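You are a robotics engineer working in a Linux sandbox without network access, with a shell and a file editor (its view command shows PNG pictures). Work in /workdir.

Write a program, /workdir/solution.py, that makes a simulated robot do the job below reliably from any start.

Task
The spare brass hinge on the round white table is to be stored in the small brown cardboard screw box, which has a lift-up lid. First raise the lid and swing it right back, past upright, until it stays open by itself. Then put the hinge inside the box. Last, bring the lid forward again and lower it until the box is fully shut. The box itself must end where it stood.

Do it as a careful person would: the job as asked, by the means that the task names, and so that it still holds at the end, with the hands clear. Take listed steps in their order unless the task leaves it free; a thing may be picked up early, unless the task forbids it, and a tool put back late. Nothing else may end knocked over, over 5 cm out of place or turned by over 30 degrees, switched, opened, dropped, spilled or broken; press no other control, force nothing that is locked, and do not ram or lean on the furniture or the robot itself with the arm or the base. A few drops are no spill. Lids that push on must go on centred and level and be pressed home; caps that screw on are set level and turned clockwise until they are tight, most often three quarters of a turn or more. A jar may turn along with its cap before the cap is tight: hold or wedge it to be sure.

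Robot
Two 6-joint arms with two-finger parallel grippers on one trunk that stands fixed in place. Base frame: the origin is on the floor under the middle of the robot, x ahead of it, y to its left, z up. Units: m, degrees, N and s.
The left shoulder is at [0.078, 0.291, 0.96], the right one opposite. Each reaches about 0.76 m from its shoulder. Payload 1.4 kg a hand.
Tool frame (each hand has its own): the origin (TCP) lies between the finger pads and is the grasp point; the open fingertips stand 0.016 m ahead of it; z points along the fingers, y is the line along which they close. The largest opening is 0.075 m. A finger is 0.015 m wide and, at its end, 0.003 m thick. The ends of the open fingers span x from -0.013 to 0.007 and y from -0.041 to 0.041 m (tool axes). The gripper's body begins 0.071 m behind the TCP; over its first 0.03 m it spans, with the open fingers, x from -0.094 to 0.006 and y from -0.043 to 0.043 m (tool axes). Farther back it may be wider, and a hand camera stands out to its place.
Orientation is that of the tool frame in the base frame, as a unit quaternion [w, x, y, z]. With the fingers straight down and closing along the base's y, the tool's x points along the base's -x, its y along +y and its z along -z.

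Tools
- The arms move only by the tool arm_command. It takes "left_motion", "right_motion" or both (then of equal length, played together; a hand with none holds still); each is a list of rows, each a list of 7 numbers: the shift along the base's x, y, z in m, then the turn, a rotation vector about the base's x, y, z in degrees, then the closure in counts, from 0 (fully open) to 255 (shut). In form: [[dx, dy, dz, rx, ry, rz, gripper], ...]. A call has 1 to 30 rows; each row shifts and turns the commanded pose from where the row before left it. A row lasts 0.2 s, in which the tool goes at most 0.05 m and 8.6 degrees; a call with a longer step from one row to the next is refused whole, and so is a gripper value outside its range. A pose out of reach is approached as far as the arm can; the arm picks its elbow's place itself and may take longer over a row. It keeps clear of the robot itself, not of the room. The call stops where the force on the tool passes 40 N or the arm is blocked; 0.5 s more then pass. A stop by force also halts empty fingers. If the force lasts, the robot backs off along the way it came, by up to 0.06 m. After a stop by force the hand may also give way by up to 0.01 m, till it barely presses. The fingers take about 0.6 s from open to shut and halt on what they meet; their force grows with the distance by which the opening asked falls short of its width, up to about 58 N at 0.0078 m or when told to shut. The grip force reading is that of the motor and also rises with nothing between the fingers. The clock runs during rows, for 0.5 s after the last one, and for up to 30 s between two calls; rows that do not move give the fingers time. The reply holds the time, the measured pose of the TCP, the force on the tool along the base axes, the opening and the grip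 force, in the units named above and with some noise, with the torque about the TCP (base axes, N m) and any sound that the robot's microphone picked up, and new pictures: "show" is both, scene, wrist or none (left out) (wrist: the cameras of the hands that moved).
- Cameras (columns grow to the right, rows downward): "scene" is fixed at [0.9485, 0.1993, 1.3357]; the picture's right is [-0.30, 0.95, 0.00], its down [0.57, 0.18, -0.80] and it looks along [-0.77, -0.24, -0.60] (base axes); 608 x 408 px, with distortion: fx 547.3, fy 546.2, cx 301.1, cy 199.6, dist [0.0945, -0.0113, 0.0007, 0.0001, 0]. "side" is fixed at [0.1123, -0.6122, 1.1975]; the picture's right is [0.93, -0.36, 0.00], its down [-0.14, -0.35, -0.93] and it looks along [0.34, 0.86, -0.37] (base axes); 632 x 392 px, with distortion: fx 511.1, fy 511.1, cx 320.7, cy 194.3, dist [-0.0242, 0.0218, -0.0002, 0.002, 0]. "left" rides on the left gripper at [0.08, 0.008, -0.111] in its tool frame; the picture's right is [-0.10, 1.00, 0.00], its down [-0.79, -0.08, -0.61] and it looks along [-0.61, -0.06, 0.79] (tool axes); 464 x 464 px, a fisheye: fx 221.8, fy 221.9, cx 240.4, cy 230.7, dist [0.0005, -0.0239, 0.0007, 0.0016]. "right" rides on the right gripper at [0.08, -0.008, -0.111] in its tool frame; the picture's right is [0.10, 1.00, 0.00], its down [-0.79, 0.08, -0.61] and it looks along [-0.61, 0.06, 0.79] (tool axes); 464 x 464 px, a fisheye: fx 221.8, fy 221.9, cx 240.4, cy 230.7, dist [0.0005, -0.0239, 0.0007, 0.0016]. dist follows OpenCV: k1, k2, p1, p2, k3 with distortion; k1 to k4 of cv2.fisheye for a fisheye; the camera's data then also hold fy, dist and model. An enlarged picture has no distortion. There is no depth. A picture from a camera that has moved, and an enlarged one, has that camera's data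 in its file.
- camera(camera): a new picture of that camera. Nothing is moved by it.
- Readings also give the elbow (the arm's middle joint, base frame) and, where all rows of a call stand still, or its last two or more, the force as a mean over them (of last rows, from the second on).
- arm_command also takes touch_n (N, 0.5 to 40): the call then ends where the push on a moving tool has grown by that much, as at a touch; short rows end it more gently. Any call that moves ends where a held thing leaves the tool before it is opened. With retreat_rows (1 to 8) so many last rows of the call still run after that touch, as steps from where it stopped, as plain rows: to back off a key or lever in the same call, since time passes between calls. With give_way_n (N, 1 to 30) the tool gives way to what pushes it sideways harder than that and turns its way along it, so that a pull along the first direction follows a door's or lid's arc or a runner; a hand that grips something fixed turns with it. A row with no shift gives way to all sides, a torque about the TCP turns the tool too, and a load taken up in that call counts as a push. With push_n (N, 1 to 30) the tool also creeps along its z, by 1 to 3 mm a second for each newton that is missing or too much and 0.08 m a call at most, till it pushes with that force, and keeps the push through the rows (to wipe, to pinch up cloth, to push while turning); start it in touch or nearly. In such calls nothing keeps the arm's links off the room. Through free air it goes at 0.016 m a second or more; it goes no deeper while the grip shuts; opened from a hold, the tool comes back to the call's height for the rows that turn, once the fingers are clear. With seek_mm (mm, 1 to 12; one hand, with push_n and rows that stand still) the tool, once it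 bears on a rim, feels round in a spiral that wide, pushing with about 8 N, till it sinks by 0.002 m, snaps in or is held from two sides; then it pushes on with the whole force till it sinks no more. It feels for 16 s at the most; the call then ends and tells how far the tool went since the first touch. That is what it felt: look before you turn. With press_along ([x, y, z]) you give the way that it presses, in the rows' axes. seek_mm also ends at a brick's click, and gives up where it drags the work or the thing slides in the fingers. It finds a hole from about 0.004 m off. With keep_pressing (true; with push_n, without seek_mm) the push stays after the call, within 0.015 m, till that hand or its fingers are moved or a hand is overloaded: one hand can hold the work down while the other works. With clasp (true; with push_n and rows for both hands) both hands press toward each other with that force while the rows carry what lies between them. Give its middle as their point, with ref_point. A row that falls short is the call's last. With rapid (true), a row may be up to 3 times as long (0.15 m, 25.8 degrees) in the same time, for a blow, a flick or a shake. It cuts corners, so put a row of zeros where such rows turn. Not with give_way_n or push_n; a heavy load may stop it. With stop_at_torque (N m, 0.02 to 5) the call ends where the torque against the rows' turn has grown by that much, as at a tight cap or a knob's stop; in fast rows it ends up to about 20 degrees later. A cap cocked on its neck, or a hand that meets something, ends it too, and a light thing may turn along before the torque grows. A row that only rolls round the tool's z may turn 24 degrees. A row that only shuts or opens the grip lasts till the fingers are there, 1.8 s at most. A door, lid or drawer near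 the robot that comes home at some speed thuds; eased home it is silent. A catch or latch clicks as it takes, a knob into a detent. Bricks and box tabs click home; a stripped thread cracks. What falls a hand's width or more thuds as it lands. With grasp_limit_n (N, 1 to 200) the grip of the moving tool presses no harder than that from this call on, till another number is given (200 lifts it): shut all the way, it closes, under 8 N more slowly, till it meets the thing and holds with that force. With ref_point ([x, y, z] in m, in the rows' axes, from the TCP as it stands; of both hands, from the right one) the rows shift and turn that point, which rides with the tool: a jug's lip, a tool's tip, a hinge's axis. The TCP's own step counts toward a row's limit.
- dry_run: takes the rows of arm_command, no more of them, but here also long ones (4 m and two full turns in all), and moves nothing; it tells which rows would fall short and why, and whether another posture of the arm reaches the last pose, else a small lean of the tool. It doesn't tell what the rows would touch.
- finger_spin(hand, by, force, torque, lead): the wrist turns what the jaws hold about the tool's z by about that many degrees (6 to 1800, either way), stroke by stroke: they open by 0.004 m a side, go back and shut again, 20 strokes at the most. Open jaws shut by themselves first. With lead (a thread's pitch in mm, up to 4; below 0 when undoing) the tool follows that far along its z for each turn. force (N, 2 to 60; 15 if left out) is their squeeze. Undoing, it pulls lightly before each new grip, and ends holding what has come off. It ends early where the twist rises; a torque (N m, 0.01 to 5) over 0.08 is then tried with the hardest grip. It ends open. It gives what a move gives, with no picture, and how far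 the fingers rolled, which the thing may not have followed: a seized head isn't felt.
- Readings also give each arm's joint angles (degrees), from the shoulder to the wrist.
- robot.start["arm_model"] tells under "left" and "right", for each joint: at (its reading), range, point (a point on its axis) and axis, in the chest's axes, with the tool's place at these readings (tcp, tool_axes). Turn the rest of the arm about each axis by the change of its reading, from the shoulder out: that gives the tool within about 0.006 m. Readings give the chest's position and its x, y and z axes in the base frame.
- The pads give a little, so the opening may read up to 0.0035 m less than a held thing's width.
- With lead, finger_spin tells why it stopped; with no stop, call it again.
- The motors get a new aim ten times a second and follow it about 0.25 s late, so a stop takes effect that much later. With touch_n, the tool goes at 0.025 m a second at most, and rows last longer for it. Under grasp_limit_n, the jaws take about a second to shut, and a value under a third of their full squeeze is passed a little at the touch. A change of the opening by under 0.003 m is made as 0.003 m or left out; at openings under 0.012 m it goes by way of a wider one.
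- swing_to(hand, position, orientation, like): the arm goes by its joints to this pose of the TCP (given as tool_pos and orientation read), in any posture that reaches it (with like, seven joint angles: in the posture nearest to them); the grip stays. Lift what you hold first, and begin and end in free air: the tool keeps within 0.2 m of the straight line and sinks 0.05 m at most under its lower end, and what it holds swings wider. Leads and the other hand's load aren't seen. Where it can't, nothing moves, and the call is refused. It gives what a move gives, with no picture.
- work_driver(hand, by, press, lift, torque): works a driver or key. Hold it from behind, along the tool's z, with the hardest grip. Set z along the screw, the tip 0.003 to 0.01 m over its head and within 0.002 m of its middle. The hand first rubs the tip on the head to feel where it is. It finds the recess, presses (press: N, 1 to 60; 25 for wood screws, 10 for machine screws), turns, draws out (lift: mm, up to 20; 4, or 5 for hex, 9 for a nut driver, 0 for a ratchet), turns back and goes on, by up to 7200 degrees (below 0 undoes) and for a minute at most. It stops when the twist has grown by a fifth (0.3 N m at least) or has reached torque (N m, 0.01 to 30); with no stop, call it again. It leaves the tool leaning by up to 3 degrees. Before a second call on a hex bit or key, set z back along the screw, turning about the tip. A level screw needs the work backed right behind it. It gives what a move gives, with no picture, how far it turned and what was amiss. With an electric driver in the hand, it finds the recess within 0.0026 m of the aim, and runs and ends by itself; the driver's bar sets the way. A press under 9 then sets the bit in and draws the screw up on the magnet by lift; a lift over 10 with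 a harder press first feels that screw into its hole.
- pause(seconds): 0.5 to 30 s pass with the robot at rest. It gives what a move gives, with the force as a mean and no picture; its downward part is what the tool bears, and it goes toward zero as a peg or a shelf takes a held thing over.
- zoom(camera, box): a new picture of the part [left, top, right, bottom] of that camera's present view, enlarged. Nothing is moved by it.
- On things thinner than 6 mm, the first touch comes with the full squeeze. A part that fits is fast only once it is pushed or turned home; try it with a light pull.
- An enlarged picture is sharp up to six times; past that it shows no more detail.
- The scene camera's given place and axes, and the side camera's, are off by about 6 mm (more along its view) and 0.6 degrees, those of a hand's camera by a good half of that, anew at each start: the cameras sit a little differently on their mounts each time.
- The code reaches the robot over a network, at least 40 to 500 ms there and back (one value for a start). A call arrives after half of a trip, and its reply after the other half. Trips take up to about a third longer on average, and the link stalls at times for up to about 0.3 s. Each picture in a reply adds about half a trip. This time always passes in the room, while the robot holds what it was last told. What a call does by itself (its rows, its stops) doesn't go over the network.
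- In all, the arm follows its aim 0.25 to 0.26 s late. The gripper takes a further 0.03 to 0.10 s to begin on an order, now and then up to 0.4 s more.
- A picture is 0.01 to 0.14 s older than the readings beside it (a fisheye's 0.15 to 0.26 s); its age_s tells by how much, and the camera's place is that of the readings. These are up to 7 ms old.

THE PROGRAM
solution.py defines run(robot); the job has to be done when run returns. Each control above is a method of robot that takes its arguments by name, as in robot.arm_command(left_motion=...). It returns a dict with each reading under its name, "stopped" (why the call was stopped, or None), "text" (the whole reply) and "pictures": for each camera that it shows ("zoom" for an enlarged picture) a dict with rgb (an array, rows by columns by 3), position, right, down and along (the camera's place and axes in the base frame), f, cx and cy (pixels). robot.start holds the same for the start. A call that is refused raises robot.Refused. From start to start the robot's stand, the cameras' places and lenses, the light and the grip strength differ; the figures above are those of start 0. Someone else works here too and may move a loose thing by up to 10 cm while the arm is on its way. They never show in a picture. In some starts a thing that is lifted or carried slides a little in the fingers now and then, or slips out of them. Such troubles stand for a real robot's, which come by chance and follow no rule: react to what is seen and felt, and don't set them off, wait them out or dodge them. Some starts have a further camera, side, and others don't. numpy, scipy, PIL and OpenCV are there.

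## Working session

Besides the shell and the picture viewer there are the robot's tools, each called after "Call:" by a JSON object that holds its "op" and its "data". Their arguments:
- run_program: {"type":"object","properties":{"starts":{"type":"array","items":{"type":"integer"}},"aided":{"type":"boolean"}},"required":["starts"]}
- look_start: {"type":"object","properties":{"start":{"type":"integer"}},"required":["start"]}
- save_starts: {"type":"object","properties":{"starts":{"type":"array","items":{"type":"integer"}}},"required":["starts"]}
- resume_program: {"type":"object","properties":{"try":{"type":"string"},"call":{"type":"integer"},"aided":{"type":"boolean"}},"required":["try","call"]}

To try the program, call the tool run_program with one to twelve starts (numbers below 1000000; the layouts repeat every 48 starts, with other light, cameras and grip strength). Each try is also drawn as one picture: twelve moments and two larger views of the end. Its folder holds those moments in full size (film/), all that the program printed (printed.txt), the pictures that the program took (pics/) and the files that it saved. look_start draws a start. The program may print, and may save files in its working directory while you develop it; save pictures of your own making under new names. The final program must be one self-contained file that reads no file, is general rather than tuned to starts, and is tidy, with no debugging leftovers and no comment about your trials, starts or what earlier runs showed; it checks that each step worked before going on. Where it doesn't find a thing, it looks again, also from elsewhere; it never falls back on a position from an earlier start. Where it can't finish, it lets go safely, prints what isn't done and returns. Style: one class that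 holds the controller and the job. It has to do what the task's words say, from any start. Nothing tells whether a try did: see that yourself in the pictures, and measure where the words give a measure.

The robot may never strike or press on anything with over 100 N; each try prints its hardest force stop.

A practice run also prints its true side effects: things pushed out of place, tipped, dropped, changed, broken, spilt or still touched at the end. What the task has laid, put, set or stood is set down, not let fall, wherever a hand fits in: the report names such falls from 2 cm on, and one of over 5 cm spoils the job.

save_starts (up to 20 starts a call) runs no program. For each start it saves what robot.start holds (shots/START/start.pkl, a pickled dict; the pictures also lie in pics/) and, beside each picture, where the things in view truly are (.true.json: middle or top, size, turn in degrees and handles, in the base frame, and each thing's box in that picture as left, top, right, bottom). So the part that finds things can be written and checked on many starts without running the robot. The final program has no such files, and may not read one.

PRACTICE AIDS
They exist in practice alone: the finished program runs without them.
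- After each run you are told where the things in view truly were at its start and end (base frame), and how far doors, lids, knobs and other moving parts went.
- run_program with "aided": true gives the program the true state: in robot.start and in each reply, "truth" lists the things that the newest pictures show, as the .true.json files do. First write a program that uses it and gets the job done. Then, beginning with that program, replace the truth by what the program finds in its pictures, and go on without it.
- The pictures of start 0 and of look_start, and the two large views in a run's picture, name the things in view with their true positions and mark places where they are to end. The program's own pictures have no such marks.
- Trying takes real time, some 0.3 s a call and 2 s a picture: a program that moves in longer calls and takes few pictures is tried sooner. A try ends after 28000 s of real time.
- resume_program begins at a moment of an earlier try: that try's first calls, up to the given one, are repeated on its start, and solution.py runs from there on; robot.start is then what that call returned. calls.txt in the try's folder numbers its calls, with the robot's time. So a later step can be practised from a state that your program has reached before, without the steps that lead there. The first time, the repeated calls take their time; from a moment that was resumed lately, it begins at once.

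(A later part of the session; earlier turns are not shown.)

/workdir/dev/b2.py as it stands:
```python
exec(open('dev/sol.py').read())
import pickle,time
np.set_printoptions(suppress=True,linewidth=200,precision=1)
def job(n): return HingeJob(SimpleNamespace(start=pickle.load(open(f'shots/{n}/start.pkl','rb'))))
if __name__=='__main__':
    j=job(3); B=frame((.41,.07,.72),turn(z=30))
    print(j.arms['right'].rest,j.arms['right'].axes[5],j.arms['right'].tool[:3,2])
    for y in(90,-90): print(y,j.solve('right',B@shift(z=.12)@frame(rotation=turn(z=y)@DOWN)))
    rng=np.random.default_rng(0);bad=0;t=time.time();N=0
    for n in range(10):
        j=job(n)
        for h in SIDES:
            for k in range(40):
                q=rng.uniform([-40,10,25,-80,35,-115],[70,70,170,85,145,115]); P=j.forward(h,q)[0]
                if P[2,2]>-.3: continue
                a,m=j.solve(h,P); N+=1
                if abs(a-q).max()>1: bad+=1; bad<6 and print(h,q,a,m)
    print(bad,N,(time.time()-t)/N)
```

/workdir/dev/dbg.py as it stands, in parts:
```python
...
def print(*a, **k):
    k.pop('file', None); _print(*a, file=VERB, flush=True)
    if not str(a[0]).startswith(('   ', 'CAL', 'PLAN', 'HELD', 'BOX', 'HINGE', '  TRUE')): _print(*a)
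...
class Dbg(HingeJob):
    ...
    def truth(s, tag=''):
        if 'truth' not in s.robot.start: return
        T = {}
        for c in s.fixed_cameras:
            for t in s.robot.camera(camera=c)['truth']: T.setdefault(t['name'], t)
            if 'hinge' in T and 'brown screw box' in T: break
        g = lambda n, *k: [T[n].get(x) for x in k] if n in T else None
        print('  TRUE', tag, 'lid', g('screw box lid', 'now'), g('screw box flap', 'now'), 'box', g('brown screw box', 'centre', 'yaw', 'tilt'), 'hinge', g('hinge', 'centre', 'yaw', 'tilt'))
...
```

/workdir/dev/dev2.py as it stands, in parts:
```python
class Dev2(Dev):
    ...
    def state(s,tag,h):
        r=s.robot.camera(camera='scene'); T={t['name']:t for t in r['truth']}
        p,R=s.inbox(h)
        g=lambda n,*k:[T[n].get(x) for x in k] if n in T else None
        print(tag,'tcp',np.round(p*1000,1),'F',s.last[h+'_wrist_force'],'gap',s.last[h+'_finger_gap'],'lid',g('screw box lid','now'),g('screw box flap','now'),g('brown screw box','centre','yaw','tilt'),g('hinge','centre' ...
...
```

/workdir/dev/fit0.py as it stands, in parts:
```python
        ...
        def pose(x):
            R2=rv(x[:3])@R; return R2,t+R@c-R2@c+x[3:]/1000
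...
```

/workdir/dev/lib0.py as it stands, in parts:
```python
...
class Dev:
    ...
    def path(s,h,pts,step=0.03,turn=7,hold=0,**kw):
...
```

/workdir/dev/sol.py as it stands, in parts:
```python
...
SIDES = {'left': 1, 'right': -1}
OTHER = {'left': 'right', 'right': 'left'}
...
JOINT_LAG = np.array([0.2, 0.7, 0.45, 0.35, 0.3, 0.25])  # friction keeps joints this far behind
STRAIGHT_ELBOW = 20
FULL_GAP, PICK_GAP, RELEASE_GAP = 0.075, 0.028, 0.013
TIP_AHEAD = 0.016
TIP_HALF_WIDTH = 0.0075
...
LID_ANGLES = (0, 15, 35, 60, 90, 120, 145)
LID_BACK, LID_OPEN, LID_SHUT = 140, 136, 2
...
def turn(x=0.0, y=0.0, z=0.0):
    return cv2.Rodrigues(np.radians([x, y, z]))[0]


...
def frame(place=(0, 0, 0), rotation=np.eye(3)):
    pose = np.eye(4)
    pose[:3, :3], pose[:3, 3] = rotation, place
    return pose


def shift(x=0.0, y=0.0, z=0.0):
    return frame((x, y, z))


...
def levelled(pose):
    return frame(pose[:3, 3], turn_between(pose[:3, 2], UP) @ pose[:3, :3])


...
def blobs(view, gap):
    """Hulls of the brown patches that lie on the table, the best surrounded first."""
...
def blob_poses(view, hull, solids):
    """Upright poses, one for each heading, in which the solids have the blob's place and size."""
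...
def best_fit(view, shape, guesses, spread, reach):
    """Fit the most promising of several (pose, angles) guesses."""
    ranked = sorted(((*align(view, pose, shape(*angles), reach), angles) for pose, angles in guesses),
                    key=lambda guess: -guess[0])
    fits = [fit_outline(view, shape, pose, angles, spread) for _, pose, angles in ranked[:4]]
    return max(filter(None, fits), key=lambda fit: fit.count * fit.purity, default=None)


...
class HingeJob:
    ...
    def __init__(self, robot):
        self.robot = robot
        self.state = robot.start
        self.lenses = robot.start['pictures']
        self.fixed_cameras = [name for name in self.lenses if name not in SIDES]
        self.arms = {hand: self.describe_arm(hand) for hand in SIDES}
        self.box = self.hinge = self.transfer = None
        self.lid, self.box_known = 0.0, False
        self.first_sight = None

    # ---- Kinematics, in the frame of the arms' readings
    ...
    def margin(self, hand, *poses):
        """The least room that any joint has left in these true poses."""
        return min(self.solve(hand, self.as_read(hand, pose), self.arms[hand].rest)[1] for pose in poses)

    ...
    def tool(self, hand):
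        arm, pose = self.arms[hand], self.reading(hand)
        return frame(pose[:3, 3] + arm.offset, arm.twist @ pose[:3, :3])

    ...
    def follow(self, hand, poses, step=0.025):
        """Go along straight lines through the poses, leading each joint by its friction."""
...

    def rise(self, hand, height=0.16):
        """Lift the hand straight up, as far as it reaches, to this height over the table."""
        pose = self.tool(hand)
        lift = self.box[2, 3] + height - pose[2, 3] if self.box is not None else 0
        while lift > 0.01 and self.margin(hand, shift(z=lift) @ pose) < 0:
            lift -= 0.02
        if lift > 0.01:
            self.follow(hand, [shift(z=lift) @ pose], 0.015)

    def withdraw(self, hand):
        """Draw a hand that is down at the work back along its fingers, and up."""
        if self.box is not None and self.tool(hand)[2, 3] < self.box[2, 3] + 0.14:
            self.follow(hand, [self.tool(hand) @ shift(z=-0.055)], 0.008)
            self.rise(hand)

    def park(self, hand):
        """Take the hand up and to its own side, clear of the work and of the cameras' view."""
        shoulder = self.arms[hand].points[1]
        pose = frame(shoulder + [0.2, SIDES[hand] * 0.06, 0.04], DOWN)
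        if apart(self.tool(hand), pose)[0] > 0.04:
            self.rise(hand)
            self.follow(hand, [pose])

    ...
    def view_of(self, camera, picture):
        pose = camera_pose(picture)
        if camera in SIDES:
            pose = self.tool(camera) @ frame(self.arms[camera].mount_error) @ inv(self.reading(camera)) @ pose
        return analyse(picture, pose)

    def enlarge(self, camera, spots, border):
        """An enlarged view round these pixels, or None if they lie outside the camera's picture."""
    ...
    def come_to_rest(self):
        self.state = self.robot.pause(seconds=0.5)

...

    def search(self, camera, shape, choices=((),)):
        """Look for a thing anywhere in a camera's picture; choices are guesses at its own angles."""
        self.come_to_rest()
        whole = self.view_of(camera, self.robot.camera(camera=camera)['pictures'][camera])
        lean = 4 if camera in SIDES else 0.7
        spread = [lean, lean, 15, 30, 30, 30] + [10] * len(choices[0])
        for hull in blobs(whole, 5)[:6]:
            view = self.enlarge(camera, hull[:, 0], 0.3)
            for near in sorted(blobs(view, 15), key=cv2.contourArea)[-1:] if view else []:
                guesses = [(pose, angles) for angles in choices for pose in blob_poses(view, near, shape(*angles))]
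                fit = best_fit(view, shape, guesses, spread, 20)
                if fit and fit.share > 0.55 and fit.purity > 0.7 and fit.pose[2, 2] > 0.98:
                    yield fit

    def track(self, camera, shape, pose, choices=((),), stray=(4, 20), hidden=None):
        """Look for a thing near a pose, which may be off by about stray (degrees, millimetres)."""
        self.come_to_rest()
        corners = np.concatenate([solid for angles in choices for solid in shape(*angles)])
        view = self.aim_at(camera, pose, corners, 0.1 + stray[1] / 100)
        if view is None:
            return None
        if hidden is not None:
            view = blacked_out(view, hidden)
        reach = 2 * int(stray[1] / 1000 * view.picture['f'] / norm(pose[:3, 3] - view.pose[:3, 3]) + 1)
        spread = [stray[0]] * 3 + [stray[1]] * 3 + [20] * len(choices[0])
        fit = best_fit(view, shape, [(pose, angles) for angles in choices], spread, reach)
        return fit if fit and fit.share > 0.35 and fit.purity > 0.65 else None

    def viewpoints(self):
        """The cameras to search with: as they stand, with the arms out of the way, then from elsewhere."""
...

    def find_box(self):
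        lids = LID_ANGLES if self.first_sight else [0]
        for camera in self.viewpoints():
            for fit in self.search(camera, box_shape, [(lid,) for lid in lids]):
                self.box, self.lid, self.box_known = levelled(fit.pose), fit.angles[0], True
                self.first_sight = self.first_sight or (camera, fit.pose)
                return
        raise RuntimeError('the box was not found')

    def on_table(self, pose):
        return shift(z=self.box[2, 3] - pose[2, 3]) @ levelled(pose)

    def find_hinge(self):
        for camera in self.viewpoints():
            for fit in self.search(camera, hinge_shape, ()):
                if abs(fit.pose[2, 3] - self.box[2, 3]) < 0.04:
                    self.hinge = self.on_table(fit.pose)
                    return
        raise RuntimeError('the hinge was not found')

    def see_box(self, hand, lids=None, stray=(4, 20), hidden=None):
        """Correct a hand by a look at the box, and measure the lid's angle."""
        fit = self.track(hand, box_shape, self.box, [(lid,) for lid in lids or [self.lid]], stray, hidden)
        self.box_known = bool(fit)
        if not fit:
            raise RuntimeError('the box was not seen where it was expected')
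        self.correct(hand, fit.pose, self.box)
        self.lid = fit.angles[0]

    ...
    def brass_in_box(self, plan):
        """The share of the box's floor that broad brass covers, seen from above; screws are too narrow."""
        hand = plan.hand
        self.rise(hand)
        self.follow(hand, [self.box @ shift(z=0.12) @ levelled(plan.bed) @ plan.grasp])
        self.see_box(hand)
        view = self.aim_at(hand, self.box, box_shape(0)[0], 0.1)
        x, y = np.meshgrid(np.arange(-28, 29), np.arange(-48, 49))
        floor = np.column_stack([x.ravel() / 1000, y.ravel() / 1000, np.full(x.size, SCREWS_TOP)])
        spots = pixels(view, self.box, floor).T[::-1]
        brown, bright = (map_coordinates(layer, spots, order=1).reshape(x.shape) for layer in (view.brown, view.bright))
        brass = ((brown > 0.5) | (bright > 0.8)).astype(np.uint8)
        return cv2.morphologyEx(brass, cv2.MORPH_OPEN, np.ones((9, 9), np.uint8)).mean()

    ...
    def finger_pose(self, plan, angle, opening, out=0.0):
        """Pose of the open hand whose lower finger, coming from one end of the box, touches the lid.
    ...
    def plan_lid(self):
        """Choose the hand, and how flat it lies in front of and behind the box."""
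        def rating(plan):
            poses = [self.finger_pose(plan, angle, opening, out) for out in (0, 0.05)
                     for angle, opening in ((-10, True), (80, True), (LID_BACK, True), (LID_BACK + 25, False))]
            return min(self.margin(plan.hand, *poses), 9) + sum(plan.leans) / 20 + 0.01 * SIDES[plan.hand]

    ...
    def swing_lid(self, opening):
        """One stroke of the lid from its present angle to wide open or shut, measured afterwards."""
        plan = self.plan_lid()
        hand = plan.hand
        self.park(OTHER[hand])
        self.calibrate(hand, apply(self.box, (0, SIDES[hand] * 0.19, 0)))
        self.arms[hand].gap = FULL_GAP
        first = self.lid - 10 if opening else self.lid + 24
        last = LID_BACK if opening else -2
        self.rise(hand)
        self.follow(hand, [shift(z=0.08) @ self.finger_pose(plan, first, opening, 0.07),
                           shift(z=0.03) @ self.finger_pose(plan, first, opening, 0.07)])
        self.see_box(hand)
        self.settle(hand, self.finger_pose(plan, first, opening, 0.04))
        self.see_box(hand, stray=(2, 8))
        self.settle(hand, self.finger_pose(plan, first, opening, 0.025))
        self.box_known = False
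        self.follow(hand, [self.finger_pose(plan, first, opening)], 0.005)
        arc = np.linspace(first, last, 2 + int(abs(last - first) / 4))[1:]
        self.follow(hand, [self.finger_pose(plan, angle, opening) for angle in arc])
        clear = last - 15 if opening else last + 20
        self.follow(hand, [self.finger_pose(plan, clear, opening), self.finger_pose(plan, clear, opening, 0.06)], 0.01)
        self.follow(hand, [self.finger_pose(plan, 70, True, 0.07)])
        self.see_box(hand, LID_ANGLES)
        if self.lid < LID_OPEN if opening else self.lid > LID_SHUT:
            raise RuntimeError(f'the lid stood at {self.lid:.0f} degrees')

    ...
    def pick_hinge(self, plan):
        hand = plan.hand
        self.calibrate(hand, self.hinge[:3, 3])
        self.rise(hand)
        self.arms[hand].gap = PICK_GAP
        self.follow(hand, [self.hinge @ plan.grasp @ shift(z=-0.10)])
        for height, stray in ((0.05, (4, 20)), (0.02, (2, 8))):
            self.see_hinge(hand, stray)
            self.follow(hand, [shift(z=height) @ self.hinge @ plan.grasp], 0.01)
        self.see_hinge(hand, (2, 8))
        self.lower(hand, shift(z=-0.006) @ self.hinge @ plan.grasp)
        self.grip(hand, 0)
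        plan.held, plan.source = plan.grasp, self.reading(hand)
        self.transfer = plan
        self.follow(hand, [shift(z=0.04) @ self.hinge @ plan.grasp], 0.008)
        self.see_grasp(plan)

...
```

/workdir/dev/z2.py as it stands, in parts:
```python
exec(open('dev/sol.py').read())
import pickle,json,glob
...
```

View /workdir/pics/m0.png

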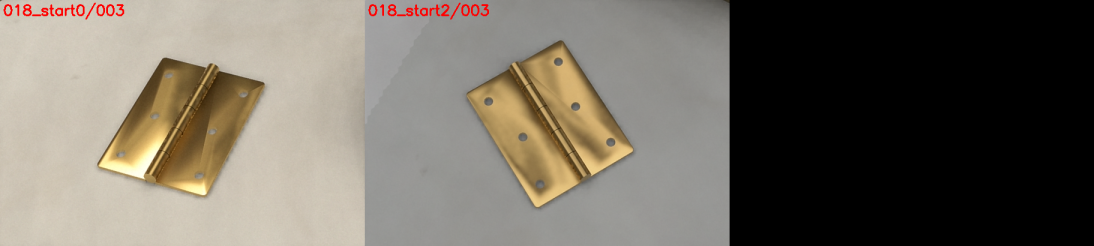

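```bash
cd /workdir; python3 - <<'E'
s=open('dev/sol.py').read()
def rep(a,b,new):
    global s
    i=s.index(a); j=s.index(b,i); s=s[:i]+new+s[j:]
rep("    def search(self","    def track(",'''    def search(self, shape, choices, heights):
        """Look everywhere for a thing that stands between two heights; choices are guesses at its own angles."""
        for camera in self.viewpoints():
            self.come_to_rest()
            whole = self.view_of(camera, self.robot.camera(camera=camera)['pictures'][camera])
            lean = 4 if camera in SIDES else 0.7
            spread = [lean, lean, 15, 30, 30, 30] + [10] * len(choices[0])
            fits = []
            for view in filter(None, (self.enlarge(camera, hull[:, 0], 0.3) for hull in blobs(whole, 5)[:6])):
                for hull in sorted(blobs(view, 15), key=cv2.contourArea)[-1:]:
                    guesses = [(pose, angles) for angles in choices for pose in blob_poses(view, hull, shape(*angles))]
                    fits.append(best_fit(view, shape, guesses, spread, 20))
            fits = [fit for fit in fits if fit and fit.share > 0.55 and fit.purity > 0.7
                    and fit.pose[2, 2] > 0.98 and heights[0] < fit.pose[2, 3] < heights[1]]
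            if fits:
                return camera, max(fits, key=lambda fit: fit.share * fit.purity)
        return None, None

''')
rep("    def find_box(self","    def see_box(",'''    def find_box(self):
        lids = [(lid,) for lid in (LID_ANGLES if self.lid_touched else [0])]
        camera, fit = self.search(box_shape, lids, self.state['chest position'][2] - np.array(WORK_DEPTHS))
        if not fit:
            raise RuntimeError('the box was not found')
        self.box, self.lid, self.box_known = levelled(fit.pose), fit.angles[0], True
        if not self.lid_touched:
            self.first_sight = camera, fit.pose

    def on_table(self, pose):
        return shift(z=self.box[2, 3] - pose[2, 3]) @ levelled(pose)

    def find_hinge(self):
        fit = self.search(hinge_shape, [()], self.box[2, 3] + np.array([-0.04, 0.04]))[1]
        if not fit:
            raise RuntimeError('the hinge was not found')
        self.hinge = self.on_table(fit.pose)

''')
s=s.replace('''        self.box_known = bool(fit)
        if not fit:
''','''        if not fit:
            self.box_known = False
''')
s=s.replace('''        plan = self.plan_lid()
        hand = plan.hand
        self.park(OTHER[hand])
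''','''        self.box_known = False
        plan = self.plan_lid()
        hand = plan.hand
        self.park(OTHER[hand])
''')
s=s.replace('''        self.box_known = False
        self.follow(hand, [self.finger_pose(plan, first, opening)], 0.005)''','''        self.lid_touched = True
        self.follow(hand, [self.finger_pose(plan, first, opening)], 0.005)''')
s=s.replace('''        self.see_box(hand, LID_ANGLES)
''','''        self.see_box(hand, LID_ANGLES)
        self.box_known = True
''')
s=s.replace("        self.lid, self.box_known = 0.0, False\n        self.first_sight = None\n","        self.lid, self.box_known, self.lid_touched = 0.0, False, False\n")
s=s.replace("self.box = self.hinge = self.transfer = None","self.box = self.hinge = self.transfer = self.first_sight = None")
s=s.replace("STRAIGHT_ELBOW = 20\n","STRAIGHT_ELBOW = 20\nWORK_DEPTHS = (0.4, 0.1)  # how far under the chest a table can be worked on\n")
open('dev/sol.py','w').write(s)
E
cat dev/sol.py dev/dbg.py > solution.py
```

```text
(no output)
```

Call:
{"op": "run_program", "data": {"starts": [0,1,2], "aided": true}}

```text
start 0: the program ran to its end; ended at 134 s after 128 calls; force stops 0; side effects: none; picture: runs/019_start0/film.png
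truly, at the start (base frame, m): screw box lid middle [0.458, 0.069, 0.771], turned to -0.0 degrees (shut 0.0, open 150.0); hinge middle [0.52, -0.076, 0.723], turned 90.0 degrees; brown screw box middle [0.46, 0.07, 0.745], turned 120.0 degrees; screw box flap middle [0.496, 0.091, 0.77], turned to 4.0 degrees (shut 90.0, open 0.0)
truly, at the end (base frame, m): screw box lid middle [0.405, 0.037, 0.789], turned to 146.0 degrees (shut 0.0, open 150.0); hinge middle [0.447, 0.063, 0.735], turned -149.0 degrees; brown screw box middle [0.458, 0.069, 0.745], turned 121.0 degrees; screw box flap middle [0.374, 0.019, 0.814], turned to 0.8 degrees (shut 90.0, open 0.0); wood screw middle [0.451, 0.033, 0.726], turned -61.0 degrees; wood screw middle [0.469, 0.042, 0.726], turned -61.0 degrees; wood screw middle [0.46, 0.037, 0.727], turned 122.0 degrees; wood screw middle [0.476, 0.049, 0.727], turned 122.0 degrees; wood screw middle [0.484, 0.055, 0.726], turned -60.0 degrees; wood screw middle [0.495, 0.058, 0.727], turned 120.0 degrees; wood screw middle [0.422, 0.081, 0.727], turned -58.0 degrees; wood screw middle [0.466, 0.105, 0.726], turned 122.0 degrees; mud kitchen frame middle [0.776, 0.271, 0.72], turned 121.0 degrees
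truly, parts that move: screw box lid turns from 0 (shut) to 150 (open) degrees: -0 at the start, -0 to 146 on the way, 146 at the end; screw box flap turns from 90 (shut) to 0 (open) degrees: 4 at the start, 0.7 to 4 on the way, 0.8 at the end
LID 145.5
Setback: a pose is beyond the reach of the right arm.
Setback: a pose is beyond the reach of the right arm.
Setback: a pose is beyond the reach of the right arm.
Setback: a pose is beyond the reach of the right arm.
Setback: a pose is beyond the reach of the right arm.
Setback: a pose is beyond the reach of the right arm.
Not done: putting the hinge into the box, shutting the lid, checking where the box stands

start 1: the program ran to its end; ended at 179 s after 124 calls; force stops 0; side effects: none; picture: runs/019_start1/film.png
truly, at the start (base frame, m): screw box lid middle [0.372, -0.204, 0.771], turned to -0.0 degrees (shut 0.0, open 150.0); hinge middle [0.314, -0.351, 0.723], turned 45.0 degrees; brown screw box middle [0.375, -0.205, 0.745], turned 75.0 degrees; screw box flap middle [0.415, -0.216, 0.77], turned to 4.0 degrees (shut 90.0, open 0.0)
truly, at the end (base frame, m): screw box lid middle [0.369, -0.205, 0.771], turned to -0.0 degrees (shut 0.0, open 150.0); hinge middle [0.359, -0.203, 0.735], turned 167.0 degrees; brown screw box middle [0.372, -0.206, 0.745], turned 77.0 degrees; screw box flap middle [0.412, -0.215, 0.771], turned to 2.0 degrees (shut 90.0, open 0.0)
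truly, parts that move: screw box lid turns from 0 (shut) to 150 (open) degrees: -0 at the start, -0 to 143.1 on the way, -0 at the end; screw box flap turns from 90 (shut) to 0 (open) degrees: 4 at the start, 1.8 to 4 on the way, 2 at the end
LID 143.8
BRASS 0.0
BRASS 0.79
LID -0.4
END [0.0031, 1.8525] [-0.6]
The hinge is in the shut box.

start 2: the program ran to its end; ended at 54 s after 92 calls; force stops 0; side effects: none; picture: runs/019_start2/film.png
truly, at the start (base frame, m): screw box lid middle [0.358, 0.019, 0.771], turned to -0.0 degrees (shut 0.0, open 150.0); hinge middle [0.42, -0.126, 0.723], turned 90.0 degrees; brown screw box middle [0.36, 0.02, 0.745], turned 120.0 degrees; screw box flap middle [0.396, 0.041, 0.77], turned to 4.0 degrees (shut 90.0, open 0.0)
truly, at the end (base frame, m): screw box lid middle [0.358, 0.019, 0.771], turned to -0.0 degrees (shut 0.0, open 150.0); hinge middle [0.42, -0.126, 0.723], turned 90.0 degrees; brown screw box middle [0.36, 0.02, 0.745], turned 120.0 degrees; screw box flap middle [0.396, 0.041, 0.77], turned to 4.0 degrees (shut 90.0, open 0.0); long rail middle [0.465, -0.581, 0.83], turned 180.0 degrees; long rail middle [0.48, -0.578, 0.81], turned -180.0 degrees; mud kitchen frame middle [0.676, 0.221, 0.72], turned 121.0 degrees
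truly, parts that move: screw box lid turns from 0 (shut) to 150 (open) degrees: -0 at the start, -0 to -0 on the way, -0 at the end; screw box flap turns from 90 (shut) to 0 (open) degrees: 4 at the start, 4 to 4 on the way, 4 at the end
Setback: a pose is beyond the reach of the right arm.
Setback: a pose is beyond the reach of the right arm.
Setback: a pose is beyond the reach of the right arm.
Setback: a pose is beyond the reach of the right arm.
Setback: a pose is beyond the reach of the right arm.
Setback: a pose is beyond the reach of the right arm.
Not done: opening the lid, putting the hinge into the box, shutting the lid, checking where the box stands
```

```bash
cd /workdir; grep -v "^   fit.*share 0.[0-4]" runs/019_start2/verbose.txt | head -16 | cut -c1-200; echo; sed -n '/^HINGE/,$p' runs/019_start0/verbose.txt | head -20| cut -c1-220; python3 - <<'E'
import sys;sys.path.insert(0,'dev')
from b2 import *
j=job(0);print(j.arms['right'].limits.T,j.arms['left'].limits.T)
E
```

```text
   fit#0 box n=101 share 0.62 purity 0.94 [-2.7]
   fit#1 box n=150 share 0.99 purity 0.99 [-0.1]
BOX [0.355, 0.022, 0.705] yaw 29.9 -0.11624223888694606 scene
PLAN namespace(hand='right', leans=(62, 50))
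   go l t=5 [ 93.3 321.4 295.3] err [ 1.6  0.7 -2.3] [0.5 0.1 0.3] lag [-0.1  0.2 -0.5 -0.  -0.1 -0.5] Fz -1.8 gap 0.075
   go r t=8 [ -49.5 -182.8  150. ] err [ 1.6 -1.5 -0.9] [-0.1 -0.2 -0.2] lag [-0.   0.4 -0.2 -0.1  0.3 -0.3] Fz 0.9 gap 0.075
CAL right [ 2.7 -2.4 -1.7]
   go r t=10 [ -47.7 -184.4  160. ] err [-2.1  0.3 -3.4] [-0.1  0.8  0.1] lag [-0.1 -1.2 -0.6  0.3  0.1 -0.2] Fz -2.3 gap 0.075
   go r t=10 [  49.1 -109.2  108.4] err [-98.9 -74.9  48.2] [-61.8   7.7  -2.7] lag [-0.1 -1.2 -0.6  0.3  0.1 -0.2] Fz -2.3 gap 0.075
   FAIL swing_lid a pose is beyond the reach of the right arm
Setback: a pose is beyond the reach of the right arm.
  TRUE let go lid [-0.0] [4.0] box [[0.36, 0.02, 0.745], 120.0, 0] hinge [[0.42, -0.126, 0.723], 90.0, 0]
   fit#4 box n=142 share 0.77 purity 0.88 [-7.3]
   fit#5 box n=126 share 0.93 purity 0.93 [-0.]
BOX [0.357, 0.021, 0.717] yaw 30.2 -0.04930803598169914 side
PLAN namespace(hand='right', leans=(62, 50))

HINGE [0.534, -0.078, 0.718] yaw -0.3
PLAN ('right', '[-0.8  0.  18.7] [  0. -20.   0.]', array([-11.8, -11.8,  89.4]), 39)
   go l t=44 [-31.7 331.3 282.3] err [ 0.3  0.9 -2.2] [0.1 0.3 0.1] lag [ 0.4  0.4 -0.7  0.6  0.4 -0.1] Fz -1.8 gap 0.075
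   go r t=48 [-112.6 -160.5  150. ] err [-0.1 -0.6  1.3] [0.2 0.2 0.1] lag [ 0.3  0.5  0.2 -0.3 -0.1 -0. ] Fz -1.1 gap 0.075
   go r t=50 [-116.4 -200.3  150. ] err [ 1.2 -2.2  0.3] [-0.2 -0.4  0. ] lag [-0.   0.8 -0.5  0.1  0.1 -0.1] Fz -0.1 gap 0.075
CAL right [-0.1 -7.1  0.8]
   go r t=51 [  0.   -0.8 138.7] err [-115.1 -202.1   11.4] [-15.   16.1 -94.4] lag [ 0.   0.8 -0.5  0.1  0.1 -0. ] Fz -0.2 gap 0.075
   FAIL brass_in_box a pose is beyond the reach of the right arm
   FAIL pick_hinge a pose is beyond the reach of the right arm
Setback: a pose is beyond the reach of the right arm.
  TRUE let go lid [145.9] [0.7] box [[0.459, 0.069, 0.745], 121.0, 0] hinge [[0.52, -0.076, 0.723], 90.0, 0]
   fit#12 hinge n=148 share 0.97 purity 0.97 []
   fit#13 hinge n=66 share 0.49 purity 0.81 []
   fit#14 hinge n=21 share 0.29 purity 0.95 []
   fit#15 hinge n=16 share 0.33 purity 1.00 []
   fit#16 hinge n=29 share 0.16 purity 0.85 []
   fit#17 hinge n=54 share 0.36 purity 0.96 []
HINGE [0.531, -0.08, 0.718] yaw 179.8
PLAN ('right', '[ 0.8 -0.  18.7] [ 31.3  -0.  177.3]', array([ 11.8, -11.8, -89.4]), 40)
CAL right [-0.1 -7.1  0.8]
[[-148.  -88.   20.  -88.    2. -118.]
 [ 173.  118.  175.   88.  178.  118.]] [[-148.  -88.   20.  -88.    2. -118.]
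 [ 173.  118.  175.   88.  178.  118.]]
```

```bash
cd /workdir; cat > dev/r2.py <<'E'
import sys;sys.path.insert(0,'dev')
from b2 import *
for n,(b,f) in enumerate([((.46,.07),30),((.375,-.205),-15),((.36,.02),30),((.41,.07),30)]):
  j=job(n); j.box=frame((*b,.715),turn(z=f))
  for hand in SIDES:
    for leans in ((70, 68), (70, 62), (68, 55), (62, 50), (55, 42)):
        p=SimpleNamespace(hand=hand,leans=leans); F=j.finger_pose
        m=[j.margin(hand,shift(z=z)@F(p,a,o,out)) for a,o,out,z in ((-10,1,.07,.08),(-10,1,.07,.03),(-10,1,0,0),(70,1,.07,0),(80,1,0,0),(140,1,0,0),(125,1,.06,0),(170,0,.07,.08),(170,0,.07,.03),(170,0,0,0),(90,0,0,0),(0,0,0,0))]
        if sorted(m)[2]>-5: print(n,hand,leans,np.round(m).astype(int))
E
python3 dev/r2.py
```

```text
0 left (70, 68) [31 31 34 29 35 25 18 14 13 17 30 28]
0 left (70, 62) [31 31 34 30 36 28 21 19 16 27 31 28]
0 left (68, 55) [33 33 38 31 38 32 24 24 20 31 33 32]
0 left (62, 50) [38 38 45 35 42 36 28 28 24 34 37 44]
0 left (55, 42) [44 44 50 40 48 43 34 35 30 41 43 48]
1 left (70, 68) [26 26 31 26 32 33 28 27 27 34 33 32]
1 left (70, 62) [26 26 31 27 33 37 32 33 33 38 34 32]
1 left (68, 55) [27 27 32 29 35 42 37 39 39 44 37 33]
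1 left (62, 50) [32 32 30 34 40 47 41 44 44 48 42 38]
1 left (55, 42) [29 33 19 41 46 53 49 52 52 55 48 43]
1 right (70, 68) [21 21 18 22 19 20 25 17 28 21 19 18]
1 right (70, 62) [21 21 18 23 20 25 28 23 32 26 21 18]
1 right (68, 55) [22 22 20 24 23 32 32 29 36 29 24 20]
1 right (62, 50) [27 27 26 29 29 33 36 33 37 28 30 26]
1 right (55, 42) [33 33 33 35 36 34 42 37 35 28 38 33]
2 left (70, 68) [  15   14    8    5   14    9   -2   -5 -199   -7   11    2]
2 left (70, 62) [15 14  8  5 15 11  0  0 -3 12 12  2]
2 left (68, 55) [16 16 13  7 17 16  4  7  2 16 14  7]
2 left (62, 50) [19 18 27 11 21 20  9 12  6 19 18 23]
2 left (55, 42) [24 22 32 16 27 28 16 20 14 27 25 26]
2 right (68, 55) [-90 -90  20  -1  23  32  17  14  23  34  25  20]
2 right (62, 50) [-90 -90  26   7  29  37  22  18  27  38  30  26]
2 right (55, 42) [-6  6 32 14 31 42 28 24 33 46 37 33]
3 left (70, 68) [29 29 24 18 23 14  7  3  2  4 18 17]
3 left (70, 62) [29 29 24 18 24 16  9  8  4 16 19 17]
3 left (68, 55) [30 30 28 19 25 21 13 14  9 19 21 22]
3 left (62, 50) [33 32 40 23 29 25 17 18 13 23 25 32]
3 left (55, 42) [38 36 43 28 35 32 23 25 19 30 31 35]
```

```bash
cd /workdir; python3 - <<'E'
s=open('dev/sol.py').read()
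def rep(a,b,new):
    global s
    i=s.index(a); j=s.index(b,i); s=s[:i]+new+s[j:]
rep("    def rise(self","    def withdraw(",'''    def raised(self, hand, pose, lift):
        """A pose lifted by this much, or by as much of it as the arm can reach."""
        while lift > 0 and self.margin(hand, shift(z=lift) @ pose) < 0:
            lift -= 0.01
        return shift(z=max(lift, 0)) @ pose

    def rise(self, hand, height=0.16):
        """Lift the hand straight up to this height over the table."""
        lift = self.box[2, 3] + height - self.tool(hand)[2, 3] if self.box is not None else 0
        if lift > 0.015:
            self.follow(hand, [self.raised(hand, self.tool(hand), lift)], 0.015)

''')
rep("            poses = [self.finger_pose(plan, angle, opening, out) for out","            return min(self.margin(plan.hand",'''            poses = [shift(z=lift) @ self.finger_pose(plan, angle, opening, out) for out, lift in ((0, 0), (0.07, 0.03))
                     for angle, opening in ((-10, True), (70, True), (LID_BACK - 15, True), (LID_BACK + 30, False))]
''')
s=s.replace("return min(self.margin(plan.hand, *poses), 9) + sum(plan.leans) / 20 + 0.01 * SIDES[plan.hand]","return min(self.margin(plan.hand, *poses), 6) + sum(plan.leans) / 20 + 0.01 * SIDES[plan.hand]")
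s=s.replace('''        self.follow(hand, [shift(z=0.08) @ self.finger_pose(plan, first, opening, 0.07),
                           shift(z=0.03) @ self.finger_pose(plan, first, opening, 0.07)])
''','''        ready = shift(z=0.03) @ self.finger_pose(plan, first, opening, 0.07)
        self.follow(hand, [self.raised(hand, ready, 0.05), ready])
''')
s=s.replace("[self.box @ shift(z=0.12) @ levelled(plan.bed) @ plan.grasp]","[self.raised(hand, self.box @ shift(z=0.08) @ plan.bed @ plan.grasp, 0.04)]")
s=s.replace("self.follow(hand, [self.hinge @ plan.grasp @ shift(z=-0.10)])","self.follow(hand, [self.raised(hand, shift(z=0.08) @ self.hinge @ plan.grasp, 0.02)])")
open('dev/sol.py','w').write(s)
E
cat dev/sol.py dev/dbg.py > solution.py
```

```text
(no output)
```

Call:
{"op": "run_program", "data": {"starts": [0,2,4,5,6,7], "aided": true}}

```text
start 0: the program ran to its end; ended at 165 s after 126 calls; force stops 0; side effects: none; picture: runs/020_start0/film.png
truly, at the start (base frame, m): screw box lid middle [0.458, 0.069, 0.771], turned to -0.0 degrees (shut 0.0, open 150.0); hinge middle [0.52, -0.076, 0.723], turned 90.0 degrees; brown screw box middle [0.46, 0.07, 0.745], turned 120.0 degrees; screw box flap middle [0.496, 0.091, 0.77], turned to 4.0 degrees (shut 90.0, open 0.0)
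truly, at the end (base frame, m): screw box lid middle [0.458, 0.065, 0.771], turned to -0.0 degrees (shut 0.0, open 150.0); hinge middle [0.449, 0.06, 0.735], turned -148.0 degrees; brown screw box middle [0.46, 0.067, 0.745], turned 122.0 degrees; corner block middle [0.13, -0.645, 0.822], turned 98.0 degrees; short rail middle [0.41, -0.65, 0.81], turned -179.0 degrees; screw box flap middle [0.495, 0.088, 0.771], turned to 1.4 degrees (shut 90.0, open 0.0); long rail middle [0.565, -0.531, 0.83], turned 180.0 degrees; corner block middle [0.055, -0.65, 0.822], turned 85.0 degrees; long rail middle [0.58, -0.528, 0.81], turned -180.0 degrees
truly, parts that move: screw box lid turns from 0 (shut) to 150 (open) degrees: -0 at the start, -0 to 145.8 on the way, -0 at the end; screw box flap turns from 90 (shut) to 0 (open) degrees: 4 at the start, 0.3 to 4 on the way, 1.4 at the end
LID 145.4
BRASS 0.01
BRASS 0.83
LID -0.1
END [0.0036, 1.8887] [0.6]
The hinge is in the shut box.

start 2: the program ran to its end; ended at 168 s after 124 calls; force stops 0; side effects: none; picture: runs/020_start2/film.png
truly, at the start (base frame, m): screw box lid middle [0.358, 0.019, 0.771], turned to -0.0 degrees (shut 0.0, open 150.0); hinge middle [0.42, -0.126, 0.723], turned 90.0 degrees; brown screw box middle [0.36, 0.02, 0.745], turned 120.0 degrees; screw box flap middle [0.396, 0.041, 0.77], turned to 4.0 degrees (shut 90.0, open 0.0)
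truly, at the end (base frame, m): screw box lid middle [0.358, 0.012, 0.771], turned to -0.0 degrees (shut 0.0, open 150.0); hinge middle [0.349, 0.007, 0.735], turned -147.0 degrees; brown screw box middle [0.361, 0.013, 0.745], turned 122.0 degrees; long rail middle [0.465, -0.581, 0.83], turned 180.0 degrees; long rail middle [0.48, -0.578, 0.81], turned -180.0 degrees; screw box flap middle [0.395, 0.036, 0.771], turned to 1.4 degrees (shut 90.0, open 0.0); short rail middle [0.31, -0.7, 0.81], turned -179.0 degrees
truly, parts that move: screw box lid turns from 0 (shut) to 150 (open) degrees: -0 at the start, -0 to 145.2 on the way, -0 at the end; screw box flap turns from 90 (shut) to 0 (open) degrees: 4 at the start, 0 to 4 on the way, 1.4 at the end
LID 146.8
BRASS 0.0
BRASS 0.83
LID -0.3
END [0.007, 2.547] [-0.1]
The hinge is in the shut box.

start 4: the program ran to its end; ended at 172 s after 117 calls; force stops 0; side effects: none; picture: runs/020_start4/film.png
truly, at the start (base frame, m): screw box lid middle [0.458, 0.069, 0.771], turned to -0.0 degrees (shut 0.0, open 150.0); hinge middle [0.52, -0.076, 0.723], turned 90.0 degrees; brown screw box middle [0.46, 0.07, 0.745], turned 120.0 degrees; screw box flap middle [0.496, 0.091, 0.77], turned to 4.0 degrees (shut 90.0, open 0.0)
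truly, at the end (base frame, m): screw box lid middle [0.459, 0.065, 0.771], turned to -0.0 degrees (shut 0.0, open 150.0); hinge middle [0.448, 0.06, 0.735], turned -149.0 degrees; brown screw box middle [0.461, 0.066, 0.745], turned 121.0 degrees; long rail middle [0.565, -0.531, 0.83], turned 180.0 degrees; short rail middle [0.41, -0.65, 0.81], turned -179.0 degrees; corner block middle [0.13, -0.645, 0.822], turned 98.0 degrees; long rail middle [0.58, -0.528, 0.81], turned -180.0 degrees; screw box flap middle [0.496, 0.088, 0.771], turned to 1.4 degrees (shut 90.0, open 0.0); corner block middle [0.055, -0.65, 0.822], turned 85.0 degrees
truly, parts that move: screw box lid turns from 0 (shut) to 150 (open) degrees: -0 at the start, -0 to 146.1 on the way, -0 at the end; screw box flap turns from 90 (shut) to 0 (open) degrees: 4 at the start, 0.7 to 4 on the way, 1.4 at the end
LID 146.6
BRASS 0.0
BRASS 0.78
LID -0.1
END [0.0038, 1.119] [-0.4]
The hinge is in the shut box.

start 5: the program ran to its end; ended at 164 s after 123 calls; force stops 0; side effects: none; picture: runs/020_start5/film.png
truly, at the start (base frame, m): screw box lid middle [0.372, -0.204, 0.771], turned to -0.0 degrees (shut 0.0, open 150.0); hinge middle [0.314, -0.351, 0.723], turned 45.0 degrees; brown screw box middle [0.375, -0.205, 0.745], turned 75.0 degrees; screw box flap middle [0.415, -0.216, 0.77], turned to 4.0 degrees (shut 90.0, open 0.0); long rail middle [0.024, -0.704, 0.83], turned 135.0 degrees; long rail middle [0.037, -0.713, 0.81], turned 135.0 degrees
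truly, at the end (base frame, m): screw box lid middle [0.371, -0.206, 0.771], turned to -0.0 degrees (shut 0.0, open 150.0); hinge middle [0.358, -0.205, 0.735], turned 169.0 degrees; brown screw box middle [0.373, -0.206, 0.745], turned 79.0 degrees; screw box flap middle [0.414, -0.214, 0.771], turned to 1.5 degrees (shut 90.0, open 0.0)
truly, parts that move: screw box lid turns from 0 (shut) to 150 (open) degrees: -0 at the start, -0 to 142.8 on the way, -0 at the end; screw box flap turns from 90 (shut) to 0 (open) degrees: 4 at the start, 1.1 to 4 on the way, 1.5 at the end
LID 142.2
BRASS 0.0
BRASS 0.8
LID -0.2
END [0.0019, 3.5831] [0.4]
The hinge is in the shut box.

start 6: the program ran to its end; ended at 189 s after 118 calls; force stops 0; side effects: none; picture: runs/020_start6/film.png
truly, at the start (base frame, m): screw box lid middle [0.358, 0.019, 0.771], turned to -0.0 degrees (shut 0.0, open 150.0); hinge middle [0.42, -0.126, 0.723], turned 90.0 degrees; brown screw box middle [0.36, 0.02, 0.745], turned 120.0 degrees; screw box flap middle [0.396, 0.041, 0.77], turned to 4.0 degrees (shut 90.0, open 0.0); mud kitchen frame middle [0.676, 0.221, 0.72], turned 121.0 degrees
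truly, at the end (base frame, m): screw box lid middle [0.361, 0.011, 0.771], turned to -0.0 degrees (shut 0.0, open 150.0); hinge middle [0.353, 0.004, 0.735], turned -148.0 degrees; brown screw box middle [0.364, 0.013, 0.745], turned 122.0 degrees; long rail middle [0.465, -0.581, 0.83], turned 180.0 degrees; long rail middle [0.48, -0.578, 0.81], turned -180.0 degrees; screw box flap middle [0.399, 0.034, 0.771], turned to 1.4 degrees (shut 90.0, open 0.0); short rail middle [0.31, -0.7, 0.81], turned -179.0 degrees
truly, parts that move: screw box lid turns from 0 (shut) to 150 (open) degrees: -0 at the start, -0 to 141.4 on the way, -0 at the end; screw box flap turns from 90 (shut) to 0 (open) degrees: 4 at the start, 0.1 to 4 on the way, 1.4 at the end
LID 142.6
BRASS 0.0
BRASS 0.81
LID -0.2
END [0.0081, 2.0323] [0.1]
The hinge is in the shut box.

start 7: the program ran to its end; ended at 162 s after 121 calls; force stops 0; side effects: none; picture: runs/020_start7/film.png
truly, at the start (base frame, m): screw box lid middle [0.408, 0.069, 0.771], turned to -0.0 degrees (shut 0.0, open 150.0); hinge middle [0.47, -0.076, 0.723], turned 90.0 degrees; brown screw box middle [0.41, 0.07, 0.745], turned 120.0 degrees; screw box flap middle [0.446, 0.091, 0.77], turned to 4.0 degrees (shut 90.0, open 0.0)
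truly, at the end (base frame, m): screw box lid middle [0.408, 0.065, 0.771], turned to -0.0 degrees (shut 0.0, open 150.0); hinge middle [0.398, 0.059, 0.735], turned -148.0 degrees; brown screw box middle [0.41, 0.066, 0.745], turned 122.0 degrees; long rail middle [0.515, -0.531, 0.83], turned 180.0 degrees; long rail middle [0.53, -0.528, 0.81], turned -180.0 degrees; short rail middle [0.36, -0.65, 0.81], turned -179.0 degrees; screw box flap middle [0.446, 0.088, 0.771], turned to 1.4 degrees (shut 90.0, open 0.0); corner block middle [0.08, -0.645, 0.822], turned 98.0 degrees; short rail middle [0.35, -0.765, 0.81], turned 177.0 degrees
truly, parts that move: screw box lid turns from 0 (shut) to 150 (open) degrees: -0 at the start, -0 to 144.7 on the way, -0 at the end; screw box flap turns from 90 (shut) to 0 (open) degrees: 4 at the start, 0 to 4 on the way, 1.4 at the end
LID 144.5
BRASS 0.0
BRASS 0.81
LID -0.1
END [0.0041, 2.1173] [-0.2]
The hinge is in the shut box.
```

```bash
cd /workdir; for n in 0 2 4 5 6 7; do echo == $n; grep -E "TRUE|PLAN name|HELD" runs/020_start$n/verbose.txt | sed 's/hinge \[.*//' | cut -c1-120; done | awk '/TRUE picked/{next}{print}' | paste -sd' ' | sed 's/== /\n/g; s/  TRUE//g; s/namespace//g; s/  */ /g' ; cat > dev/m4.py <<'E'
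EMPTY = False
_f = Dbg.follow
def follow(s, hand, poses, step=0.025):
    if len(poses) > 20:
        n = len(poses)
        cuts = [0, 8, 12, 18, 24, 30, 34, n - 3, n - 2, n - 1, n]
        for a, b in zip(cuts, cuts[1:]):
            if b > a: _f(s, hand, poses[a:b], step); s.truth('arc %d/%d' % (b, n))
    elif s.stack[-1:] == ['swing_lid'] and s.lid_touched:
        for p in poses: _f(s, hand, [p], step); s.truth('other')
    else: _f(s, hand, poses, step)
Dbg.follow = follow
E
cat dev/sol.py dev/dbg.py dev/m4.py > solution.py
```

```text
0 PLAN (hand='left', leans=(70, 68)) lid [145.6] [0.3] box [[0.459, 0.069, 0.745], 121.0, 0] HELD [-1.2 1.6 20.7] [ -1.9 -18.5 0.2] 0.0055 HELD [-3.5 0.2 19.6] [ -1.3 -17.6 0.6] 0.0055 put lid [145.8] [0.4] box [[0.459, 0.069, 0.745], 121.0, 0] PLAN (hand='left', leans=(70, 68)) lid [-0.0] [1.4] box [[0.46, 0.067, 0.745], 122.0, 0] 
2 PLAN (hand='left', leans=(55, 42)) lid [145.0] [0.1] box [[0.359, 0.017, 0.745], 121.0, 0] HELD [ 1.7 0.8 19.1] [-0.7 0.9 -0. ] 0.0058 HELD [ 0.6 -2.8 18. ] [1.1 2.1 0. ] 0.0058 put lid [145.2] [0.2] box [[0.359, 0.017, 0.745], 121.0, 0] PLAN (hand='left', leans=(62, 50)) lid [-0.0] [1.4] box [[0.361, 0.013, 0.745], 122.0, 0] 
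4 PLAN (hand='left', leans=(70, 68)) lid [145.8] [0.7] box [[0.459, 0.069, 0.745], 121.0, 0] HELD [ 4. -0.2 19.5] [ 0.3 -8.8 -0. ] 0.0056 HELD [ 3.9 2. 19.7] [ 0.4 -8. -0.1] 0.0056 put lid [146.1] [0.9] box [[0.459, 0.069, 0.745], 121.0, 0] PLAN (hand='left', leans=(70, 68)) lid [-0.0] [1.4] box [[0.461, 0.066, 0.745], 121.0, 0] 
5 PLAN (hand='left', leans=(70, 68)) lid [142.3] [1.1] box [[0.373, -0.205, 0.745], 76.0, 0] HELD [-2.6 -1.9 18.4] [ 3.1 3.1 -179.9] 0.0058 HELD [-0.7 -0.4 19.8] [ -4.4 -10.8 179.6] 0.0059 put lid [142.8] [1.2] box [[0.374, -0.204, 0.745], 78.0, 0] PLAN (hand='left', leans=(70, 68)) lid [-0.0] [1.5] box [[0.373, -0.206, 0.745], 79.0, 0] 
6 PLAN (hand='left', leans=(55, 42)) lid [141.1] [0.2] box [[0.36, 0.017, 0.745], 121.0, 0] HELD [-0.2 0.3 19.3] [-1.3 1.4 0.1] 0.0056 HELD [-2.2 0.2 19.3] [-0.4 2.1 -0.1] 0.0056 put lid [141.3] [0.3] box [[0.361, 0.019, 0.745], 120.0, 0] PLAN (hand='left', leans=(55, 42)) lid [-0.0] [1.4] box [[0.364, 0.013, 0.745], 122.0, 0] 
7 PLAN (hand='left', leans=(68, 55)) lid [144.5] [0.0] box [[0.41, 0.069, 0.745], 120.0, 0] HELD [-0.3 -0.2 19.8] [-0.5 2.8 0.4] 0.0055 HELD [ 2. -2.1 19.7] [-0.3 2.8 0.2] 0.0055 put lid [144.7] [0.2] box [[0.409, 0.07, 0.745], 120.0, 0] PLAN (hand='left', leans=(68, 55)) lid [-0.0] [1.4] box [[0.41, 0.066, 0.745], 122.0, 0] 
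```

Call:
{"op": "run_program", "data": {"starts": [2,6], "aided": true}}

```text
start 2: the program ran to its end; ended at 177 s after 175 calls; force stops 0; side effects: none; picture: runs/021_start2/film.png
truly, at the start (base frame, m): screw box lid middle [0.358, 0.019, 0.771], turned to -0.0 degrees (shut 0.0, open 150.0); hinge middle [0.42, -0.126, 0.723], turned 90.0 degrees; brown screw box middle [0.36, 0.02, 0.745], turned 120.0 degrees; screw box flap middle [0.396, 0.041, 0.77], turned to 4.0 degrees (shut 90.0, open 0.0)
truly, at the end (base frame, m): screw box lid middle [0.359, 0.012, 0.771], turned to -0.0 degrees (shut 0.0, open 150.0); hinge middle [0.35, 0.006, 0.735], turned -148.0 degrees; brown screw box middle [0.361, 0.013, 0.745], turned 122.0 degrees; long rail middle [0.465, -0.581, 0.83], turned 180.0 degrees; long rail middle [0.48, -0.578, 0.81], turned -180.0 degrees; screw box flap middle [0.396, 0.035, 0.771], turned to 1.5 degrees (shut 90.0, open 0.0); short rail middle [0.31, -0.7, 0.81], turned -179.0 degrees
truly, parts that move: screw box lid turns from 0 (shut) to 150 (open) degrees: -0 at the start, -0 to 146.1 on the way, -0 at the end; screw box flap turns from 90 (shut) to 0 (open) degrees: 4 at the start, 0 to 4 on the way, 1.5 at the end
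LID 147.5
BRASS 0.83
LID -0.1
END [0.0071, 2.3851] [-0.2]
The hinge is in the shut box.

start 6: the program ran to its end; ended at 274 s after 210 calls; force stops 0; side effects: none; picture: runs/021_start6/film.png
truly, at the start (base frame, m): screw box lid middle [0.358, 0.019, 0.771], turned to -0.0 degrees (shut 0.0, open 150.0); hinge middle [0.42, -0.126, 0.723], turned 90.0 degrees; brown screw box middle [0.36, 0.02, 0.745], turned 120.0 degrees; screw box flap middle [0.396, 0.041, 0.77], turned to 4.0 degrees (shut 90.0, open 0.0); mud kitchen frame middle [0.676, 0.221, 0.72], turned 121.0 degrees
truly, at the end (base frame, m): screw box lid middle [0.359, 0.011, 0.771], turned to -0.0 degrees (shut 0.0, open 150.0); hinge middle [0.351, 0.005, 0.735], turned -146.0 degrees; brown screw box middle [0.361, 0.012, 0.745], turned 124.0 degrees; long rail middle [0.465, -0.581, 0.83], turned 180.0 degrees; long rail middle [0.48, -0.578, 0.81], turned -180.0 degrees; screw box flap middle [0.396, 0.035, 0.771], turned to 1.5 degrees (shut 90.0, open 0.0); short rail middle [0.31, -0.7, 0.81], turned -179.0 degrees
truly, parts that move: screw box lid turns from 0 (shut) to 150 (open) degrees: -0 at the start, -0 to 144.4 on the way, -0 at the end; screw box flap turns from 90 (shut) to 0 (open) degrees: 4 at the start, 0.3 to 4 on the way, 1.5 at the end
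LID 144.8
Setback: the right arm stopped: stopped in row 5 (right hand): the held thing left the tool; the commanded pose is now the measured one.
BRASS 0.02
BRASS 0.81
LID -0.2
END [0.0082, 4.2903] [0.2]
The hinge is in the shut box.
```

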